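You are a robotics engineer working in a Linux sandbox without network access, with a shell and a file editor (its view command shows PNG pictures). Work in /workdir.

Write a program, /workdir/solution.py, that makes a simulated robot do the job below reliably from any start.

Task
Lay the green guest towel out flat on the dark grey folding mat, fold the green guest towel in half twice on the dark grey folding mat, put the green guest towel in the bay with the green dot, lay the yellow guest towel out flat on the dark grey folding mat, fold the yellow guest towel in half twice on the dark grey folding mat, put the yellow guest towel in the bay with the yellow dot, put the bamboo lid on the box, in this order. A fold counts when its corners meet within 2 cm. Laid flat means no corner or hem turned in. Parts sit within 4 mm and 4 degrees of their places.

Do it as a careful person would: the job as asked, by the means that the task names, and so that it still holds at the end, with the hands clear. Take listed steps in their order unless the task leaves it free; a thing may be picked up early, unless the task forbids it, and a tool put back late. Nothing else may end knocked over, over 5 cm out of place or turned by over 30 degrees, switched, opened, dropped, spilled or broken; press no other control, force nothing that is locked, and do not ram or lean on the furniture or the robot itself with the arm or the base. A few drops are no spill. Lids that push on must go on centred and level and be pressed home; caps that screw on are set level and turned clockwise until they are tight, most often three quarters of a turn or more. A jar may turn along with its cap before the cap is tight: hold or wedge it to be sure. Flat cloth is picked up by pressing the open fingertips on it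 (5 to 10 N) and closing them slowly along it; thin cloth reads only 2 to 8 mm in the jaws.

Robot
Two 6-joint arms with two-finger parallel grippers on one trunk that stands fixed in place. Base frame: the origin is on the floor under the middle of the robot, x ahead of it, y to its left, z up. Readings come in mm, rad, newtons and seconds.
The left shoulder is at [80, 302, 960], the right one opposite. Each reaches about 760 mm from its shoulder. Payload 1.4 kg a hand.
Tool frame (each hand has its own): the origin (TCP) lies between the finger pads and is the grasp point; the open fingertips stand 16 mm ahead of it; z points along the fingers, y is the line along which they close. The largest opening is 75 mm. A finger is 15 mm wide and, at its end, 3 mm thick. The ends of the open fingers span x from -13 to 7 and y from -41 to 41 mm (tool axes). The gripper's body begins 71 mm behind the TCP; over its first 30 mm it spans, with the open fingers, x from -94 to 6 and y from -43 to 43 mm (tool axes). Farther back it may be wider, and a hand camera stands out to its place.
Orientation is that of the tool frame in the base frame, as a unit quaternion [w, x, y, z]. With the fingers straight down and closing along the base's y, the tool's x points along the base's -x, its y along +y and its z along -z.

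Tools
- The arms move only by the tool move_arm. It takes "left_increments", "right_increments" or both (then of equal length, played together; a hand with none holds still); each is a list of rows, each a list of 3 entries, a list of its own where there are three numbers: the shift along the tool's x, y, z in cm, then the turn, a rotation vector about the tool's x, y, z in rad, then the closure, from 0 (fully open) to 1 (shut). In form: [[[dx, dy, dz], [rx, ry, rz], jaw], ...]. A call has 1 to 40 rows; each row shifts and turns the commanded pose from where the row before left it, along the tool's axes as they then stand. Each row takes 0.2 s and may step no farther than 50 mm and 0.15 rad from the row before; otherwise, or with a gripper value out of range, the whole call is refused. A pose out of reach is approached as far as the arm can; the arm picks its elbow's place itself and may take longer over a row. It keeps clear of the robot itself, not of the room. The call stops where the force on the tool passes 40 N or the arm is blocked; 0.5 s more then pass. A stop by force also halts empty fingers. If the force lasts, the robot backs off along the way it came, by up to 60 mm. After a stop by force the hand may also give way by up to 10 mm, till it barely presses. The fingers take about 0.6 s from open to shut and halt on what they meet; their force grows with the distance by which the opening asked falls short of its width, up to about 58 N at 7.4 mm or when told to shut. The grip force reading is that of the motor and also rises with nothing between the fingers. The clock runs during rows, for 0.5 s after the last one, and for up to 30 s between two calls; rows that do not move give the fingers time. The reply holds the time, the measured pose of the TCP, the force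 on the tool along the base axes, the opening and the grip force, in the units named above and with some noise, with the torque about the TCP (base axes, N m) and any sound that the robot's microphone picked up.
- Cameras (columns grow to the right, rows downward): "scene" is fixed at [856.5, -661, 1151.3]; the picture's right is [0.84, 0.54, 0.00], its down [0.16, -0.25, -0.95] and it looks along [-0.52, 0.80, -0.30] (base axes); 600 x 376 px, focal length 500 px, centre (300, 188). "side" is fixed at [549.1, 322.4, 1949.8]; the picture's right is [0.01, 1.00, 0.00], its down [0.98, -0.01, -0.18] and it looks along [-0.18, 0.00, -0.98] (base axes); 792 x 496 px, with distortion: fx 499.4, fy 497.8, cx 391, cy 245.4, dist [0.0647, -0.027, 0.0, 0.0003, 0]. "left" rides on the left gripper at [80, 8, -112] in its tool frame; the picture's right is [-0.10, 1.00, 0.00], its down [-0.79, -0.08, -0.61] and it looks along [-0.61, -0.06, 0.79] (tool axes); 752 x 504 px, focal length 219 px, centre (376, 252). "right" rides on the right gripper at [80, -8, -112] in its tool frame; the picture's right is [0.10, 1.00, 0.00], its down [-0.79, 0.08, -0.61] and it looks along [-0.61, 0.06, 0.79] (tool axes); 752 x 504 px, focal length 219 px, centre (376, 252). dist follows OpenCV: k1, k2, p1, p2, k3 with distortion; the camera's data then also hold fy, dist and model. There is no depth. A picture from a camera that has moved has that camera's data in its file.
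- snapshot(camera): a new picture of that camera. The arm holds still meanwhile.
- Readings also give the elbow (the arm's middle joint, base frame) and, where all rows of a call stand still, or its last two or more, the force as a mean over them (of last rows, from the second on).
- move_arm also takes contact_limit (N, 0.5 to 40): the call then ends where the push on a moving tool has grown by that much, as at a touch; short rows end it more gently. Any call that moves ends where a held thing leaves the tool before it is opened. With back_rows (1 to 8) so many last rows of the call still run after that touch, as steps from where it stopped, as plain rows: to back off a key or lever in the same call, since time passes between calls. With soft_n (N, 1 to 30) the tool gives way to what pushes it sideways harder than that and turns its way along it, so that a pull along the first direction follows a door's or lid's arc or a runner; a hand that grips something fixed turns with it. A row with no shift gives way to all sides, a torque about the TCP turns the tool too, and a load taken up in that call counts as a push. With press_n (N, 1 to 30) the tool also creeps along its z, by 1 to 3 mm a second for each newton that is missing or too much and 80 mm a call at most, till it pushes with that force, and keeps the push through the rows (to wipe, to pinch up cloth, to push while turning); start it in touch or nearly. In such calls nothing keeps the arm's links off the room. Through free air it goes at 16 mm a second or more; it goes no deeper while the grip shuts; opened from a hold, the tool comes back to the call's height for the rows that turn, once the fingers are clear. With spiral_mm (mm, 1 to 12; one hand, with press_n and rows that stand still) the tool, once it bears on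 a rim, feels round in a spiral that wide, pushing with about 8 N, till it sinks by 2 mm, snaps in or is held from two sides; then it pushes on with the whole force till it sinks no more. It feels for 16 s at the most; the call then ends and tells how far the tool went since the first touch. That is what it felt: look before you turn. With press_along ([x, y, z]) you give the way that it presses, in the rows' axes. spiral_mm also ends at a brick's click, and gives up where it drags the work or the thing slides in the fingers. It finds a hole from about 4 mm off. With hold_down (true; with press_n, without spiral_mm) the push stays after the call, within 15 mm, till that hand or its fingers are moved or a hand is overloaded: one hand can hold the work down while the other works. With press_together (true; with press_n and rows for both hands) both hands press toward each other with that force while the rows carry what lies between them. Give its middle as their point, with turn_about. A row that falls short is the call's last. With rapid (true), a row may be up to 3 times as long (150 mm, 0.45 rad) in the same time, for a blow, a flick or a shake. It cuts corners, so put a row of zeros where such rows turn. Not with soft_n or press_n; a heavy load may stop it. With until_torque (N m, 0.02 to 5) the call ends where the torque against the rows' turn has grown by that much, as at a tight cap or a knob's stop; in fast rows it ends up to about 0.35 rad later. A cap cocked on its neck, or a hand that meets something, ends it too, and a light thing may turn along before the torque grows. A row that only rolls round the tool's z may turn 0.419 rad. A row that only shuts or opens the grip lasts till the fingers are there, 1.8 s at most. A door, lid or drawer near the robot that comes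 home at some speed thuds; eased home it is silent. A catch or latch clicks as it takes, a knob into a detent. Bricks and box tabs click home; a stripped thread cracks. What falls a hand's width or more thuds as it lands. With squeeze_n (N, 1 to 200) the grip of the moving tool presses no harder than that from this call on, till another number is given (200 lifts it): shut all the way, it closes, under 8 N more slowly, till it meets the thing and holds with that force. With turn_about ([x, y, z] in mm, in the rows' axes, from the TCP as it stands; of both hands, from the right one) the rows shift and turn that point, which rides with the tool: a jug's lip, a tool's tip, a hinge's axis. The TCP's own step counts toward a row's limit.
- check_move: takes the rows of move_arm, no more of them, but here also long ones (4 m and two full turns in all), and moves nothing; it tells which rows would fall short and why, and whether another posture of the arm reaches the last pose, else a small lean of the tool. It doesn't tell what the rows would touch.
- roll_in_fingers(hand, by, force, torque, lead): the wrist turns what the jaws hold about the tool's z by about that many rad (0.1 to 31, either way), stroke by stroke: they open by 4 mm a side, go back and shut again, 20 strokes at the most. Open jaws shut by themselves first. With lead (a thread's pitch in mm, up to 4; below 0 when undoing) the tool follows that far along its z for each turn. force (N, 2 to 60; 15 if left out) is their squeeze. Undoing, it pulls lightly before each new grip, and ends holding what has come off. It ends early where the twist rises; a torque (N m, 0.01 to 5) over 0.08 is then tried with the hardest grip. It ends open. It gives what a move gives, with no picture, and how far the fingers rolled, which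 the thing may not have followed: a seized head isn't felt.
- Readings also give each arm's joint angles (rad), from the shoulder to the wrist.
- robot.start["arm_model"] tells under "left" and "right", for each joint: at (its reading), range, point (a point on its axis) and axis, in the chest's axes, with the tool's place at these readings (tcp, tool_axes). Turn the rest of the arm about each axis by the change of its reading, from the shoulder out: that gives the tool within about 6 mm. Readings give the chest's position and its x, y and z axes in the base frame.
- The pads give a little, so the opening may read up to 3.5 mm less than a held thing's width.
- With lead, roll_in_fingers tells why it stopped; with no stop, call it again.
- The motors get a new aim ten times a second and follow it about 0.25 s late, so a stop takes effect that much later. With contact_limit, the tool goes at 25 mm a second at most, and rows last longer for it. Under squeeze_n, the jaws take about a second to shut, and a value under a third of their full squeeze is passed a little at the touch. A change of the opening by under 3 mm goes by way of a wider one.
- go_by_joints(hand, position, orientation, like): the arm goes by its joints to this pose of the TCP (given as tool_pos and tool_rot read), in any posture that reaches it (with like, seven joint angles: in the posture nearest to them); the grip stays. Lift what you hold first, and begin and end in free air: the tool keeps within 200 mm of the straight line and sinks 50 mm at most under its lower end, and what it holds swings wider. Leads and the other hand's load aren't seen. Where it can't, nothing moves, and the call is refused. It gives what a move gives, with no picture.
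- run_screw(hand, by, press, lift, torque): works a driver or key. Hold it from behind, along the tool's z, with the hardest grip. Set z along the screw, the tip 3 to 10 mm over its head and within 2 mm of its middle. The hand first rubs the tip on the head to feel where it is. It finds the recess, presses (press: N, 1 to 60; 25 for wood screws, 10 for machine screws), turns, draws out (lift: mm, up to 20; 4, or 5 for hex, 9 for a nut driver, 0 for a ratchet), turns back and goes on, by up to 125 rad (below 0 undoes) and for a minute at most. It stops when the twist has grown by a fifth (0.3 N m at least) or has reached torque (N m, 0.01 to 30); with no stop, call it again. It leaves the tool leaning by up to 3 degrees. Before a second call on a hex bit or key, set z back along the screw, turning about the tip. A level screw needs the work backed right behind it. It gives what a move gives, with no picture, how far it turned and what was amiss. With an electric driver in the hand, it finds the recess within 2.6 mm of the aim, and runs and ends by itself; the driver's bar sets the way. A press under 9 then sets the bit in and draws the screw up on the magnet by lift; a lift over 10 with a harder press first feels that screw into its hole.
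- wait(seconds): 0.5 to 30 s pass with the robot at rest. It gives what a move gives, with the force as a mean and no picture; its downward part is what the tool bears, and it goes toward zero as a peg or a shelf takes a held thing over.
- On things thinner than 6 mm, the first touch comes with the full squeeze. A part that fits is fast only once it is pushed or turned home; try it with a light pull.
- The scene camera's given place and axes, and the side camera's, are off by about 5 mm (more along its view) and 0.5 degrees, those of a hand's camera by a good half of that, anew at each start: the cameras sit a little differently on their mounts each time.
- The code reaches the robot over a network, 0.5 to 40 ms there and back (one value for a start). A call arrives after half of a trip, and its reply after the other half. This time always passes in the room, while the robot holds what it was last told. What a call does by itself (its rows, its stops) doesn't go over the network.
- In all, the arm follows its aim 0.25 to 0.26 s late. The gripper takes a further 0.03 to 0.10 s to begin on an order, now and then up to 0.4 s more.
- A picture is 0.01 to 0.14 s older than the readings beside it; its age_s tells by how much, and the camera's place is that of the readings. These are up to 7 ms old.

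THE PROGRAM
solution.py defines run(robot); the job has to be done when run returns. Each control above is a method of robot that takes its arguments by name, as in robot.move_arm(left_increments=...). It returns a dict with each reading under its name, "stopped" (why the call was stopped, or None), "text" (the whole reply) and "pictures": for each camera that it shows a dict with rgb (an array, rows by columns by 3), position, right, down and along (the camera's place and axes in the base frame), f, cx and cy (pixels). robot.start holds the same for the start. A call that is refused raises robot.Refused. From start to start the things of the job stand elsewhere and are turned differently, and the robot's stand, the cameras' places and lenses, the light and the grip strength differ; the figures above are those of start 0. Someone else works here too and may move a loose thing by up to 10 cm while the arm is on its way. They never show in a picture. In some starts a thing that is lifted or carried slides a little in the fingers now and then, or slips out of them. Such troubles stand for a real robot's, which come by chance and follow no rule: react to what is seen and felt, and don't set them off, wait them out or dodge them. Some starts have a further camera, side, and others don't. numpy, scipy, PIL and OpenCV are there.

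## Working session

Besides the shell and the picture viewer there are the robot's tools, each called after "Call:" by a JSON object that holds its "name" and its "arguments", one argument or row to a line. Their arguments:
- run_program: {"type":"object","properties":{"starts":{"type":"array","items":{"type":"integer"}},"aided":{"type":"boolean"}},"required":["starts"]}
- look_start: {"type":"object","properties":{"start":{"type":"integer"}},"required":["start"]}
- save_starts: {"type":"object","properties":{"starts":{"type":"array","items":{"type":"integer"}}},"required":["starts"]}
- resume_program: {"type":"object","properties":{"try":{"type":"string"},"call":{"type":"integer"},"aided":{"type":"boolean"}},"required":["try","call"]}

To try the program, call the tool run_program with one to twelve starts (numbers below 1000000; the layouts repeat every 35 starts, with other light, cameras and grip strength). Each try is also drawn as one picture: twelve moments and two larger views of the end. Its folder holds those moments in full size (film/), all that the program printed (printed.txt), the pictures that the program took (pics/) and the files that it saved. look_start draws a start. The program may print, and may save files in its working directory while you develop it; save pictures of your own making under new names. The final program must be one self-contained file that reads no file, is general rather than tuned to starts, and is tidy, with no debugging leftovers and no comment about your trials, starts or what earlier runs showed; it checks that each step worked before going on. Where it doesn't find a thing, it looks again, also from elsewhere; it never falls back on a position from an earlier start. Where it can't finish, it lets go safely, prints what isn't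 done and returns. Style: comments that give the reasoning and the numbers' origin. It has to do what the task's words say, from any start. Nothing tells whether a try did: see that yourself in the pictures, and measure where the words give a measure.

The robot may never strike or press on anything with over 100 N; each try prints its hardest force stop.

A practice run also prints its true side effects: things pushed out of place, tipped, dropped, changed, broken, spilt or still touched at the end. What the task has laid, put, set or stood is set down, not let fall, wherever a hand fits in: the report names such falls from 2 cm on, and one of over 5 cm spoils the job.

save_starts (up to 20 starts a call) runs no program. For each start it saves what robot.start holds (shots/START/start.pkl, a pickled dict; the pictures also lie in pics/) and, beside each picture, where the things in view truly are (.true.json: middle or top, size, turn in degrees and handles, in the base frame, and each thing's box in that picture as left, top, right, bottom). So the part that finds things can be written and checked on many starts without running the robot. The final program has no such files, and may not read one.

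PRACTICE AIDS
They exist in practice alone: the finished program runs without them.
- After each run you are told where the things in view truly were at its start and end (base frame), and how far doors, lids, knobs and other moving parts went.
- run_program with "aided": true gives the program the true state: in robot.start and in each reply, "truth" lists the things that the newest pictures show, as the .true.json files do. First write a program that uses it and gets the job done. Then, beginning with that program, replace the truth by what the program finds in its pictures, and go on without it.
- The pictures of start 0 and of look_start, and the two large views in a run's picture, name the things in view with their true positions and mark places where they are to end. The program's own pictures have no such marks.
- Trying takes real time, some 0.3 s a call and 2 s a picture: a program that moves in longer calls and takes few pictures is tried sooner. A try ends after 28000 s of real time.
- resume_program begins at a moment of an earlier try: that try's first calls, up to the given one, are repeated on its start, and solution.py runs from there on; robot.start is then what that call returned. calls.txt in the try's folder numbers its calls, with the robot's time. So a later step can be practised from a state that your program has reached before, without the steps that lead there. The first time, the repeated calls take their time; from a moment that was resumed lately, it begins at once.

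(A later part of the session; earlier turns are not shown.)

```bash
cd /workdir; cat src/g_*.py
```

```text
# ---------------------------------------------------------------------------------------------
# Laying a towel flat
# ---------------------------------------------------------------------------------------------

PINCH_WIDTH = 55.0      # less does not raise a pleat that the pads can take
PEEL_WIDTHS = (24.0, 31.0, 38.0, 45.0, PINCH_WIDTH)
ROUNDS = 40             # looks at a towel before it is given up
STRETCH_MOST = 330.0    # the diagonal, less the two pinches
SPAN = 255.0            # the side of a flat towel's outline, which takes in the cloth's thickness


class Grip:
    """A place to pinch a towel: at a corner, or on a hem."""

    def __init__(self, spot, inward, corner):
        self.spot, self.inward, self.corner = spot, inward, corner

    @classmethod
    def at_corner(cls, corner):
        """So far in that both open fingertips are on the cloth."""
        depth = np.clip(33 / np.tan(corner.angle / 2), 28, 55)
        return cls(corner.tip + depth * corner.inward, corner.inward, True)

    @classmethod
    def on_hem(cls, shape, index):
        inward = np.cross(UP, unit(shape.at(index + 6) - shape.at(index - 6)))
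        return cls(shape.at(index) + 28 * inward, inward, False)


def grip_choices(shape):
    """Ways to take the towel up, each with the odds that it helps.

    Hung from two neighbouring corners a towel falls open. Hung from a corner and a point of its hem it
    shows two such corners when laid down, and hung from anywhere its lowest point is a corner.
    """
    choices = []
    count = len(shape.outline)
    for corner in shape.corners:
        grip = Grip.at_corner(corner)
        choices.append((0.06 * corner.odds + 0.002, [grip]))
        for other in shape.corners:
            run = (other.index - corner.index) % count * SPACING
            if other is not corner and run < count * SPACING / 2 and 120 < dist(corner.tip, other.tip) < 1.1 * TOWEL:
                neighbours = 0.15 + 0.85 * np.exp(-((run - TOWEL) / (25 if run > TOWEL else 55)) ** 2)
                choices.append((corner.odds * other.odds * neighbours, [grip, Grip.at_corner(other)]))
        for way in (-1, 1):
            run = min(shape.hem(corner, way), 100) - 6
            if run * SPACING > 90:
                choices.append((0.3 * corner.odds * ramp(run * SPACING, 30, 170), [grip, Grip.on_hem(shape, corner.index + way * run)]))
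    return choices


def standing(stands, height, **rest):
    """stands: {arm: (spot, R)}. The waypoints with the fingertips this high over the spots."""
    return {arm: Way(touching(spot, R, height), R, **rest) for arm, (spot, R) in stands.items()}


class Spreader(Watcher):
    """Pinches towels, hangs them from one hand or two, and lays them down."""

    random = np.random.default_rng(0)

    def stances(self, arm, grip, leans=(0.15,)):
        """The ways in which a hand can stand on a grip: cost, yaw and orientation. A corner is best pinched across."""
        found = []
        for yaw in bearing(grip.inward) + np.arange(-6, 6) * np.pi / 6:
            if abs(wrap(yaw - arm.outward(grip.spot))) < 2:
                for lean in {level_lean(arm, grip.spot, yaw, self.blocks, PINCH_WIDTH, lean) for lean in leans} - {None}:
                    askew = abs(wrap(yaw - bearing(grip.inward), np.pi)) * grip.corner
                    found.append((0.6 * askew + 0.5 * abs(lean - 0.15), yaw, facing(yaw, lean)))
        return found

    def touch_down(self, stands, start, height, push):
        """Lower the hands from start until they bear on the cloth with push. Returns how high each one stands.

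        Near its shoulder an arm is so stiff that a few unforeseen layers would make 40 N: so it goes in steps
        worth 12 N, and stays where the cloth holds it up.
        """
        levels, going = dict.fromkeys(stands, start), list(stands)
        while going:
            for arm in going:
                levels[arm] = max(height, levels[arm] - 12 * arm.give())
            try:
                self.move({arm: standing(stands, levels[arm], push=push)[arm] for arm in going}, step=9, rest=1)
            except Trouble as trouble:
                # After a stop by force the hand barely presses: it takes up the push again where it is.
                self.note("touch", str(trouble))
                levels.update({arm: max(levels[arm], min(arm.tip[2] - TABLE - 2, levels[arm] + 12)) for arm in going})
                self.move({arm: standing(stands, levels[arm], push=push)[arm] for arm in going}, step=9, rest=1)
            held = {arm: arm.tip[2] - TABLE - 4 for arm in going}
            going = [arm for arm in going if levels[arm] > max(height, held[arm])]
            levels.update({arm: max(levels[arm], level) for arm, level in held.items()})
        return levels

    def pinch(self, stands, width=PINCH_WIDTH, exact=False, height=0.0, push=PINCH_PUSH):
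        """Press the open fingertips on the cloth, close them along it and lift a little. Returns where they touched."""
        def over(rise, **rest):
            return {arm: standing(stands, levels[arm] + rise, **rest)[arm] for arm in stands}

        self.reach(standing(stands, height + 70, width=width))
        if exact:
            for arm in stands:
                self.look(arm)      # calibrates the arm in this very posture
        start = height + (16 if exact else 30)
        self.move(standing(stands, start), step=30)
        self.settle(stands, 1.0 if exact else 4.0)
        levels = self.touch_down(stands, start, height, push)
        touched = {arm: arm.tip for arm in stands}
        try:
            # A row that moves a little lasts 0.2 s; one that only shuts would wait for the fingers.
            self.move(over(-0.3, width=0), rows=6, rest=2)
        except Trouble as trouble:
            # Cloth that shifts under the closing fingers can end the call; the pinch is good all the same.
            self.note("closing", str(trouble))
            self.move(over(0, width=0, push=push / 2), rows=4, rest=2)
        self.move(over(12, push=0), rows=2)
        self.check_hold(stands)
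        return touched

    def peel(self, stands, height=0.0):
        """Pinch the top layer only. The pleats of lower layers are lower, so the narrowest pinch that holds is taken."""
        for width in PEEL_WIDTHS[:-1]:
            with contextlib.suppress(Slip):
                return self.pinch(stands, width, height=height, push=5)
        return self.pinch(stands, PEEL_WIDTHS[-1], height=height)

    def check_hold(self, arms):
        if any(arm.width < 1.5 for arm in arms):
            raise Slip("the towel is not in the fingers")

    def release(self, arms, width=45.0):
        """Open, and draw the fingers back along themselves, then up."""
        self.move({arm: Way(width=width) for arm in arms}, rest=1)
        self.move({arm: [Way(p := arm.goal[0] - 35 * arm.goal[1][:, 2]), Way(p + 50 * UP)] for arm in arms}, step=30)

    def let_go(self):
        """After a mishap: lower what is still held onto the mat, open, and rise."""
        holding = [arm for arm in self.arms if arm.jaw > 0.9 and arm.width > 1.5]
        for ways in ({arm: Way(at(arm.goal[0], min(arm.goal[0][2], TABLE + 45)), push=0) for arm in holding},
                     {arm: Way(width=PINCH_WIDTH, push=0) for arm in self.arms},
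                     {arm: Way(at(arm.goal[0] + 30 * unit(arm.goal[0] - self.other(arm).goal[0]), max(arm.goal[0][2], 870)))
                      for arm in self.arms}):
            with contextlib.suppress(Trouble):
                if ways:
                    self.move(ways, step=30, rest=1)

    def recover(self, trouble):
        self.note("trouble", str(trouble))
        if isinstance(trouble, Snag):
            with contextlib.suppress(Trouble):
                self.pull_off(trouble.arm)
        self.let_go()

    def pull_off(self, caught):
        """Free a finger that a towel clings to: the other hand takes the hanging cloth and pulls it off.
        Where it takes it, and how the caught hand is turned, differs from try to try."""
        other = self.other(caught)
        top = self.work.point(-10, 0, 300)
        below = top - self.random.uniform(140, 190) * UP
        above, beside = facing(caught.outward(top), 0.8), facing(other.outward(top), 1.3)
        self.reach({caught: Way(top - TIP * above[:, 2], above, 0), other: Way(below - 120 * at(beside[:, 2], 0), beside, OPEN)})
        self.move({other: Way(below + 10 * at(beside[:, 2], 0))}, step=25, rest=2)
        self.move({other: Way(width=0)}, rest=1)
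        self.move({caught: Way(width=OPEN)})
        if other.width < 1.5:
            return
        # The soft arms pull with 30 N when told to stand 200 mm farther apart than the cloth allows.
        left, turn = heading(self.work.yaw + np.pi / 2), self.random.uniform(0, 1.2)
        self.move({arm: Way(self.work.point(-10, 220 * arm.side, 170), tipped(facing(self.work.yaw - turn * arm.side), -arm.side * left, 0.9))
                   for arm in self.arms}, step=12, rest=1)
        self.move({arm: Way(p := self.work.point(-20, 125 * arm.side, 170), arm.downward(p)) for arm in self.arms})

    def pair(self, middle, yaw, apart, turns, roll=0.0):
        """Both hands with their fingertips to the left and right of middle, in a frame that faces along yaw.

        turns are the hands' yaws in that frame; roll leans them ahead. They lean apart as far as they need to.
        """
        frame = rot(UP * yaw)
        for tilt in np.arange(0.1, 0.85, 0.1):
            ways = {}
            for arm in self.arms:
                tips = middle + frame[:, 1] * arm.side * apart / 2
                R = frame @ rot([0, -roll, 0]) @ rot([-arm.side * tilt, 0, 0]) @ facing(turns[arm])
                R = arm.leaned(tips - TIP * R[:, 2], R)
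                ways[arm] = Way(tips - TIP * R[:, 2], R)
            if arms_gap(*(arm_balls(arm, way.p, way.R) for arm, way in ways.items())) > 8:
                return ways
        raise Trouble("the hands would be too close")

    def move_pair(self, poses, **options):
        self.move({arm: [ways[arm] for ways in poses] for arm in self.arms}, **options)

    def pair_options(self, grips):
        """The ways for both hands to take two grips so that the towel will hang untwisted, best first.

        Each holds: cost, the gap between the arms, the stands, the yaw of the pair of hands, the side of them
        on which the towel lies, and each hand's yaw in that frame when it pinches and when the towel hangs.
        """
        found = []
        for taken in (dict(zip(self.arms, grips)), dict(zip(self.arms, grips[::-1]))):
            yaw = bearing(taken[self.left].spot - taken[self.right].spot) - np.pi / 2
            swing = wrap(self.work.yaw - yaw)
            if abs(swing) > 2.1:
                continue
            # The towel keeps its face up, so it will lie on that side of the hands on which it lies now.
            side = np.sign(sum(grip.inward for grip in grips) @ heading(yaw)) or 1
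            options = {}
            for arm, grip in taken.items():
                inward = bearing(vec(side, -arm.side * grip.corner))
                options[arm] = []
                for cost, hand_yaw, R in self.stances(arm, grip, (0.15, 0.45, 0.7)):
                    ahead = arm.outward(self.work.point(0, 100 * arm.side)) - self.work.yaw
                    wanted = wrap(hand_yaw - bearing(grip.inward) + inward - ahead)
                    turn = np.clip(wanted, -1.45, 1.45)
                    options[arm].append((cost + abs(wanted - turn), arm_balls(arm, touching(grip.spot, R), R),
                                         (grip.spot, R), (hand_yaw - yaw, ahead + turn)))
            for left, right in itertools.product(*options.values()):
                stands, turns = (dict(zip(self.arms, values)) for values in zip(left[2:], right[2:]))
                found.append((left[0] + right[0] + 0.3 * abs(swing), arms_gap(left[1], right[1]), stands, yaw, side, turns))
        return sorted(found, key=lambda option: option[0])

    def hoisting(self, stands, yaw, turns, top):
        """The poses by which both hands lift what they have pinched and bring it to top, side by side."""
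        spots = [spot for spot, _ in stands.values()]
        middle, apart = at(np.mean(spots, 0), TABLE + 85), min(dist(*spots), 175)
        swing = wrap(self.work.yaw - yaw)
        poses = [standing(stands, 85, width=0, push=0)]
        for t in np.linspace(0, 1, 3 + int(abs(swing) / 0.35))[1:]:
            p = at(middle + (top - middle) * t, middle[2] + (top - middle)[2] * min(1, 1.6 * t))
            poses.append(self.pair(p, yaw + swing * t, apart,
                                   {arm: last + (1 - t) * wrap(first - last) for arm, (first, last) in turns.items()}))
        return poses

    def hang_from_two(self, grips):
        """Pinch, lift, draw the towel taut between the hands and lay it over the work square.
        Returns False if the hands cannot take these grips."""
        # What hangs below the fingers: a side less the pinch from two corners, else up to most of the diagonal.
        length = 205 if all(grip.corner for grip in grips) else 260
        top = self.work.point(-20, 0, length + 45)
        least = 8
        for _, gap, stands, yaw, side, turns in self.pair_options(grips):
            if gap > least:
                with contextlib.suppress(Trouble):
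                    poses = self.hoisting(stands, yaw, turns, top)
                    # Friction may leave each hand some 6 mm nearer to the other.
                    nearer = {arm: (spot + 6 * unit(stands[self.other(arm)][0] - spot), R) for arm, (spot, R) in stands.items()}
                    if self.route(standing(stands, 70, width=PINCH_WIDTH), [standing(nearer, 0, push=PINCH_PUSH)] + poses):
                        break
                self.note("refused", gap)
                least = max(least + 2, min(gap, 60) + 6)        # try one with more room
        else:
            return False
        self.pinch(stands)
        self.move_pair(poses, step=35)
        turns = {arm: last for arm, (_, last) in turns.items()}
        # The arms are soft: they stay behind their command once the cloth is taut.
        for apart in np.arange(dist(self.left.tip, self.right.tip) + 20, STRETCH_MOST, 20):
            self.move(self.pair(top, self.work.yaw, apart, turns), rest=1)
            self.check_hold(self.arms)
            reached = dist(self.left.tip, self.right.tip)
            if reached < apart - 22:
                break
        self.note("taut", reached, apart, side)
        way = -side * heading(self.work.yaw)
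        for shift in (0, 15, 30, 50):
            end = self.work.p + way * (length / 2 - 5) + shift * unit(self.mat.p - self.work.p)
            poses = [self.pair(p, self.work.yaw, reached + 8, turns) for p in laying_path(end, way, length)]
            if self.allows({arm: [ways[arm] for ways in poses] + [Way(width=45)] for arm in self.arms}):
                break
        self.move_pair(poses, step=30)
        self.check_hold(self.arms)
        self.release(self.arms)
        return True

    def hang_from_one(self, grip, layered):
        """Pinch, lift and lay the towel out toward the shoulder, so that a corner trails. False if out of reach."""
        options = [(cost + dist(grip.spot, arm.foot) / 200 + 0.3 * abs(wrap(yaw - arm.outward(grip.spot))), arm, R)
                   for arm in self.arms for cost, yaw, R in self.stances(arm, grip)]
        for _, arm, R in sorted(options, key=lambda option: option[0])[:8]:
            stands = {arm: (grip.spot, R)}
            if self.route(standing(stands, 70, width=PINCH_WIDTH), [standing(stands, 0, push=PINCH_PUSH)]):
                break
        else:
            return False
        (self.peel if layered else self.pinch)(stands)
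        self.trail(arm)
        return True

    def trail(self, arm):
        """Lift what the hand holds and lay it out toward the shoulder."""
        way = -heading(self.work.yaw - arm.side * 0.9)
        rise = 300 if self.box.covers(arm.tip) else 200
        path = [at(arm.tip, TABLE + rise)] + laying_path(self.work.p + 130 * way, way, 310, slide=10)
        path = [arm.nearer(p + TIP * UP, 1.1) for p in path]
        self.move({arm: [Way(p, arm.downward(p)) for p in path]}, step=35)
        self.check_hold([arm])
        self.release([arm])

    def spread(self, shape, whim, singly):
        """One round of taking the towel up and laying it down. whim varies the choice, lest a bad one repeat."""
        choices = [(odds * self.random.lognormal(0, whim), grips) for odds, grips in grip_choices(shape)
                   if len(grips) == 1 or not singly]
        for odds, grips in sorted(choices, key=lambda choice: -choice[0]):
            self.note("choice", odds, [(g.spot, g.corner) for g in grips])
            if self.hang_from_one(*grips, singly) if len(grips) == 1 else self.hang_from_two(grips):
                return
        raise Trouble("no hand reaches the towel")

    def drag(self, spot, shift, width=0.0, push=3.0):
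        """Press the fingertips on the cloth and slide it along; open ones stand across the way."""
        options = [(dist(spot, arm.foot) / 200 + abs(lean) + (2 * abs(wrap(yaw - bearing(shift), np.pi)) if width else abs(turn)),
                    arm, facing(yaw, lean))
                   for arm in self.arms for turn in np.arange(-1.5, 1.6, 0.25) for yaw in [arm.outward(spot) + turn]
                   for lean in [level_lean(arm, spot + shift, yaw, self.blocks, width)]
                   if lean is not None and can_stand(arm, touching(spot, facing(yaw, lean)), facing(yaw, lean), self.blocks, width, push)]
        if not options:
            raise Trouble("no hand reaches the towel")
        _, arm, R = min(options, key=lambda option: option[0])
        stands = {arm: (spot, R)}
        self.reach(standing(stands, 70, width=width))
        self.move(standing(stands, 20), step=30)
        self.settle([arm], 3.0)
        level = self.touch_down(stands, 20, 0, push)[arm]
        # The hand trails its command by about a centimetre while it rubs.
        self.move({arm: Way(touching(spot + shift + 10 * unit(shift), R, level))}, step=12, rest=1)
        self.move({arm: [Way(arm.goal[0] - 10 * unit(shift), push=0), Way(touching(spot + shift, R, 70))]}, step=30)

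    def make_room(self, colour):
        """Slide that towel out of the work square and the 30 mm round it, if it lies there."""
        for _ in range(4):
            shape = self.towel(colour)
            away = max((*self.work.R.T[:2], *-self.work.R.T[:2]), key=lambda axis: axis @ (shape.middle - self.work.p))
            inside = shape.outline[self.work.covers(shape.outline, 30)]
            depths = TOWEL / 2 + 30 - (inside - self.work.p) @ away
            self.note("room", colour, shape, depths.max(initial=0))
            if depths.max(initial=0) < 10:
                return
            deepest = inside[depths > depths.max() - 15].mean(0)
            self.drag(deepest + 35 * unit(away + unit(shape.middle - deepest)), away * min(depths.max() + 5, 70), OPEN)

    def smooth(self, shape, tips):
        """Slack shows as two corners being too near each other: draw out the corner that is most so."""
        short = slack(tips)
        spans = tips[:, None] - tips
        pulls = (spans * (short / np.maximum(np.linalg.norm(spans, axis=2), 1))[..., None]).sum(1)
        k = np.linalg.norm(pulls, axis=1).argmax()
        self.drag(tips[k] + 24 * unit(shape.middle - tips[k]), unit(pulls[k]) * (short[k].max() + 5))

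    def lay_flat(self, colour, folded=False):
        """Returns the corners of the flat towel."""
        areas, slacks = [], []
        for attempt in range(ROUNDS):
            try:
                shape = self.towel(colour)
                tips = shape.square()
                self.note("shape", colour, shape, tips)
                if tips is not None and self.mat.covers(tips, 25).all():
                    slacks.append(slack(tips).sum())
                    gaining = len(slacks) < 3 or slacks[-1] < 0.85 * slacks[-3]
                    if slack(tips).max() < (6 if gaining else 10):
                        if self.mat.covers(tips).all():
                            return tips
                        self.drag(shape.middle, 40 * unit(self.work.p - shape.middle), OPEN)
                        continue
                    if gaining:
                        self.smooth(shape, tips)
                        continue
                # Pinched through both layers, a towel that lies doubled is laid down doubled again and again.
                areas.append(shape.area / TOWEL ** 2)
                doubled = (len(areas) >= 3 and np.ptp(areas[-3:]) < 0.07 and areas[-1] < 0.7) or (folded and len(areas) == 1)
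                slacks = []
                self.places[colour] = self.work.p
                self.spread(shape, min(0.06 * len(areas), 0.6), doubled)
            except Trouble as trouble:
                self.recover(trouble)
        raise Trouble(f"the {colour} towel does not lie flat")


def slack(tips):
    """By how much each two of four corners are nearer to each other than those of a flat towel."""
    flat = SPAN * np.sqrt([np.roll((0, 1, 2, 1), k) for k in range(4)])
    return np.maximum(flat - np.linalg.norm(tips[:, None] - tips, axis=2), 0)


def laying_path(end, way, length, slide=35.0):
    """Fingertip places that lay down a cloth hanging by length. They follow an arc that sets out level, so the
    lower hem is dragged from the moment it meets the table and cannot curl under."""
    steps = ((-50, length + 25), (0, length), (0.3 * length, 0.9 * length), (0.6 * length, 0.72 * length),
             (0.9 * length, 0.44 * length), (length + slide / 2, 35), (length + slide, 12))
    return [at(end + way * (x - length - slide), TABLE + z) for x, z in steps]
```

```bash
cd /workdir; cat src/h_*.py src/j_*.py
```

```text
# ---------------------------------------------------------------------------------------------
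# Folding
# ---------------------------------------------------------------------------------------------

# A towel lifted along its middle line hangs in two equal halves, and is folded once it is laid down on
# one of them. Rows: how far short of the crest's place, the fingertips' height, the hand's roll. The long
# drag keeps the hems from curling under, and the roll turns the pinch the way the crest will lie.
FOLD_PATH = ((205, 130, 0.2), (175, 106, 0.3), (125, 86, 0.45), (75, 56, 0.7), (35, 28, 0.9), (0, 18, 0.9))
FIRST_BIAS = 5.5        # makes up for the hands landing some 4 mm short, and leaves the lower half a little longer
# Layers lie 6 mm apart, so in the second fold the outer one falls short by some 14 mm at the end that is turned.
# A slightly slanted first fold lets it stick out there beforehand, which shares that among the two ends.
FIRST_SLANT = 1.3

# The second fold turns one end of the strip over onto the other, which keeps its layers from slipping.
# Rows: share of the way, the fingertips' height, share of the roll.
TURN_PATH = ((0.12, 60, 0.5), (0.35, 95, 1.5), (0.55, 100, 2.1), (0.75, 78, 2.0), (0.95, 45, 1.5), (1, 30, 1))
TURN_ROLL = 0.55
END_WIDTH = 56.0
END_FLAP = 39.0         # from the end to the inner fingertip: a shorter flap slips out, a longer one stays bent back
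END_DEPTH = 45.0        # from the hems, whose corners matter; the creased side follows by itself
END_TILT = 0.2          # with one fingertip on the layers, this brings the other one down onto the mat
END_DRIFT = 0.0         # the turned end falls this much short of the hems when it is let go


class Folder(Spreader):
    """Folds a flat towel in half twice."""

    def boxward(self):
        """1 if the box stands to the left of the work square, -1 if to its right: the second fold goes that way."""
        return 1 if self.work.local(self.box.p)[1] > 0 else -1

    def first_fold(self, colour, tips):
        """Each hand takes the middle of a side; the crest is laid toward the robot. Returns the strip, x to its hems."""
        middles = (tips + np.roll(tips, -1, 0)) / 2
        options = []
        for k in range(4):
            across = unit(middles[k] - middles[k - 2])
            ahead = np.cross(across, UP)
            stands = {}
            for arm, edge in zip(self.arms, (middles[k], middles[k - 2])):
                spot = edge - 22 * arm.side * across + (FIRST_BIAS + FIRST_SLANT * arm.side * self.boxward()) * ahead
                yaw = bearing(-arm.side * across)
                lean = level_lean(arm, spot, yaw, self.blocks, PINCH_WIDTH, 0.3)
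                if lean is not None:
                    stands[arm] = spot, facing(yaw, lean)
            if len(stands) == 2:
                options.append((wrap(self.work.yaw - bearing(ahead)), stands))
        for swing, stands in sorted(options, key=lambda option: abs(option[0])):
            crest, poses = self.doubling(stands, swing)
            if poses:
                break
        else:
            raise Trouble("the hands do not reach the towel's sides")
        self.pinch(stands, exact=True)
        self.note("pinched", stands)
        self.move_pair(poses, step=25)
        self.check_hold(stands)
        # Drawn out level, the lower fingers do not lift the crest again.
        self.move({arm: Way(width=35) for arm in stands}, rest=1)
        self.move({arm: Way(arm.goal[0] - 25 * heading(self.work.yaw) + 4 * UP) for arm in stands}, step=12)
        self.move({arm: [Way(p := arm.goal[0] - 15 * arm.goal[1][:, 2]), Way(p + 50 * UP)] for arm in stands}, step=30)
        self.places[colour] = crest + TOWEL / 4 * heading(self.work.yaw)
        shape = self.towel(colour, close=True)
        strip, filled = shape.rectangle(self.work.yaw)
        self.note("folded", colour, 1, shape, strip, filled)
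        if abs(strip.half[0] * 2 - 128) > 9 or abs(strip.half[1] * 2 - SPAN) > 10 or abs(filled - 1) > 0.06:
            raise Trouble("the first fold is not even")
        return strip

    def doubling(self, stands, swing):
        """The place for the crest, as near to that in the work square as the rolled hands have room, and the poses
        that lift the cloth at the stands, turn it by swing and lay it down there. No poses if there is no room."""
        middle = np.mean([spot for spot, _ in stands.values()], 0)
        way, turn = -heading(self.work.yaw), rot(UP * swing)
        wanted = self.work.p + 100 * way
        while wanted[0] < 375:      # the rolled hands need this much room behind them
            wanted = wanted - 5 * way

        def laying(crest, short, height, roll):
            return standing({arm: (crest - short * way + turn @ (spot - middle), tipped(turn @ R, -way, roll))
                             for arm, (spot, R) in stands.items()}, height)

        def has_room(crest):
            return all(can_stand(arm, end.p - back * end.R[:, 2], end.R, self.blocks, OPEN)
                       for short in (0, -25) for arm, end in laying(crest, short, *FOLD_PATH[-1][1:]).items()
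                       for back in (0, 15))

        shifts = [short * -way + beside * np.cross(UP, way) for short in range(0, 131, 10) for beside in range(-90, 91, 10)]
        for crest in itertools.islice(filter(has_room, wanted + sorted(shifts, key=np.linalg.norm)), 0, 30, 5):
            poses = [standing(stands, 125, width=0, push=0)] + [laying(crest, *row) for row in FOLD_PATH]
            if self.route(standing(stands, 70, width=PINCH_WIDTH), [standing(stands, 0, push=PINCH_PUSH)] + poses):
                return crest, poses
        return wanted, None

    def second_fold(self, colour, strip):
        """One hand pinches an end of the strip, one fingertip on it and one beyond it, and lays it on the other end.
        Returns the stack, x to its hems, and the direction of its open end."""
        others = [outline for name, outline in self.outlines.items() if name != colour]
        options = []
        for arm, side in itertools.product(self.arms, (1, -1)):
            way = side * strip.R[:, 1]
            edge = strip.point(strip.half[0] - END_DEPTH, 0) - strip.half[1] * way
            spot = edge + (END_FLAP - END_WIDTH / 2) * way
            crowded = any((np.linalg.norm(outline - (spot - END_WIDTH / 2 * way), axis=1) < 15).any() for outline in others)
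            for lean in {level_lean(arm, spot, strip.yaw, self.blocks, END_WIDTH, lean) for lean in (0, 0.3, 0.6)} - {None}:
                cost = dist(strip.p + 30 * way, arm.foot) / 300 + abs(lean) + 3 * crowded + 2 * (side != self.boxward())
                options.append((cost, arm, way, edge, spot, facing(strip.yaw, lean)))
        for _, arm, way, edge, spot, R in sorted(options, key=lambda option: option[0]):
            stands = {arm: (spot, tipped(R, way, END_TILT))}
            over, away = turning(spot, edge + (2 * strip.half[1] - END_FLAP - 18) * way, R)
            if self.route(standing(stands, 70, width=END_WIDTH),
                          [standing(stands, 0, push=PINCH_PUSH)] + [{arm: pose} for pose in over + away]):
                break
        else:
            raise Trouble("no hand reaches an end of the strip")
        touched = self.pinch(stands, END_WIDTH, exact=True, height=3, push=8)[arm]
        # The inner fingertip has drawn the whole strip along with it, and lifts the flap between it and the end.
        flap = (touched - edge) @ way + END_WIDTH / 2
        start, hems = arm.tip, strip.R[:, 0]
        end = start + (2 * strip.half[1] - 2 * flap + arm.width / 2 + 1) * way
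        self.note("stage", "pinched", arm, way, hems)
        self.move({arm: turning(start, end, R)[0][:-2]}, step=20, rest=1)
        # The pull has also swung the strip a little: see where the hems of the resting end have got to.
        resting = self.outer_corner(colour, self.look(arm), end + flap * way + END_DEPTH * hems, way + hems)
        self.note("stage", "top", arm, way, hems, resting, end)
        end = end + ((resting - end) @ hems - END_DEPTH + END_DRIFT) * hems
        over, away = turning(start, end, R)
        self.move({arm: over[-2:]}, step=20)
        self.settle([arm], 2.5)
        self.check_hold([arm])
        self.note("end", arm, way, flap, arm.tip - touched)
        self.note("stage", "laid", arm, way, hems)
        self.move({arm: away[0]}, rest=1)
        self.move({arm: away[1:]}, step=11)
        self.places[colour] = strip.p + TOWEL / 5 * way
        self.resting = resting
        return self.find_stack(colour, strip.yaw, way)

    def find_stack(self, colour, yaw, way):
        shape = self.towel(colour, close=True)
        stack, filled = shape.rectangle(yaw)
        way = stack.R[:, 1] * np.sign(stack.R[:, 1] @ way)
        self.note("folded", colour, 2, shape, stack, filled)
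        self.note("layers", colour, stack.R[:, 0], way, "F2")
        self.check_corners(colour, stack.p + stack.half[0] * stack.R[:, 0] + stack.half[1] * way, stack.R[:, 0], way, TABLE)
        if np.abs(stack.half * 2 - 131).max() > 25 or abs(filled - 1) > 0.14:
            raise Trouble("the second fold is not even")
        return stack, way

    def outer_corner(self, colour, view, near, outward):
        """The corner of the towel's outline that points outward near that place; the place itself if none is seen."""
        with contextlib.suppress(Trouble):
            shape = towel_shape([view], colour, Block(near, self.work.yaw, (130, 130), TABLE), self.blocks, 10)
            for corner in shape.corners:
                if dist(corner.tip, near) < 30 and corner.inward @ unit(outward) < -0.85 and not corner.hidden:
                    return corner.tip
        return near

    def check_corners(self, colour, corner, hems, end, floor):
        self.note("peek", colour, corner, hems, end, floor)
        return corner


def turning(start, end, R):
    """The waypoints that carry a pinched end from start over to end, and those that then draw the fingers out of it."""
    way = unit(at(end - start, 0))

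    def pose(spot, height, roll, width):
        rolled = tipped(R, -way, roll * TURN_ROLL)
        return Way(touching(spot, rolled, height), rolled, width, 0)

    return ([pose(start + (end - start) * share, height, roll, 0) for share, height, roll in TURN_PATH],
            [pose(end + beyond * way, height, roll, 40) for beyond, height, roll in ((0, 30, 1), (32, 44, 0.7), (70, 64, 0.4), (73, 105, 0))])


# ---------------------------------------------------------------------------------------------
# The job
# ---------------------------------------------------------------------------------------------

class Job(Packer):

    def do_towel(self, colour, waiting):
        """Flat, folded twice, into its bay; a fold that comes out uneven is begun again from the flat towel."""
        folded = False
        for _ in range(4):
            try:
                self.work = self.choose_work(self.places[waiting] if waiting else None)
                self.note("work", self.mat.local(self.work.p)[:2])
                if waiting:
                    self.make_room(waiting)
                tips = self.lay_flat(colour, folded)
                folded = True
                strip = self.first_fold(colour, tips)
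                self.put_away(colour, *self.second_fold(colour, strip))
                return
            except Trouble as trouble:
                self.recover(trouble)
        raise Trouble(f"the {colour} towel is not folded and in its bay")

    def work_through(self):
        steps = [("finding the mat, the box and the lid", self.get_bearings),
                 ("the green towel", lambda: self.do_towel("green", "yellow")),
                 ("the yellow towel", lambda: self.do_towel("yellow", None)),
                 ("the lid", self.put_lid_on)]
        for k, (_, step) in enumerate(steps):
            try:
                step()
            except Trouble as trouble:
                self.recover(trouble)
                print(f"Stopped: {trouble}. Not done: {', '.join(name for name, _ in steps[k:])}.")
                break
        with contextlib.suppress(Trouble):
            self.reach({})


def run(robot):
    Job(robot).work_through()
```

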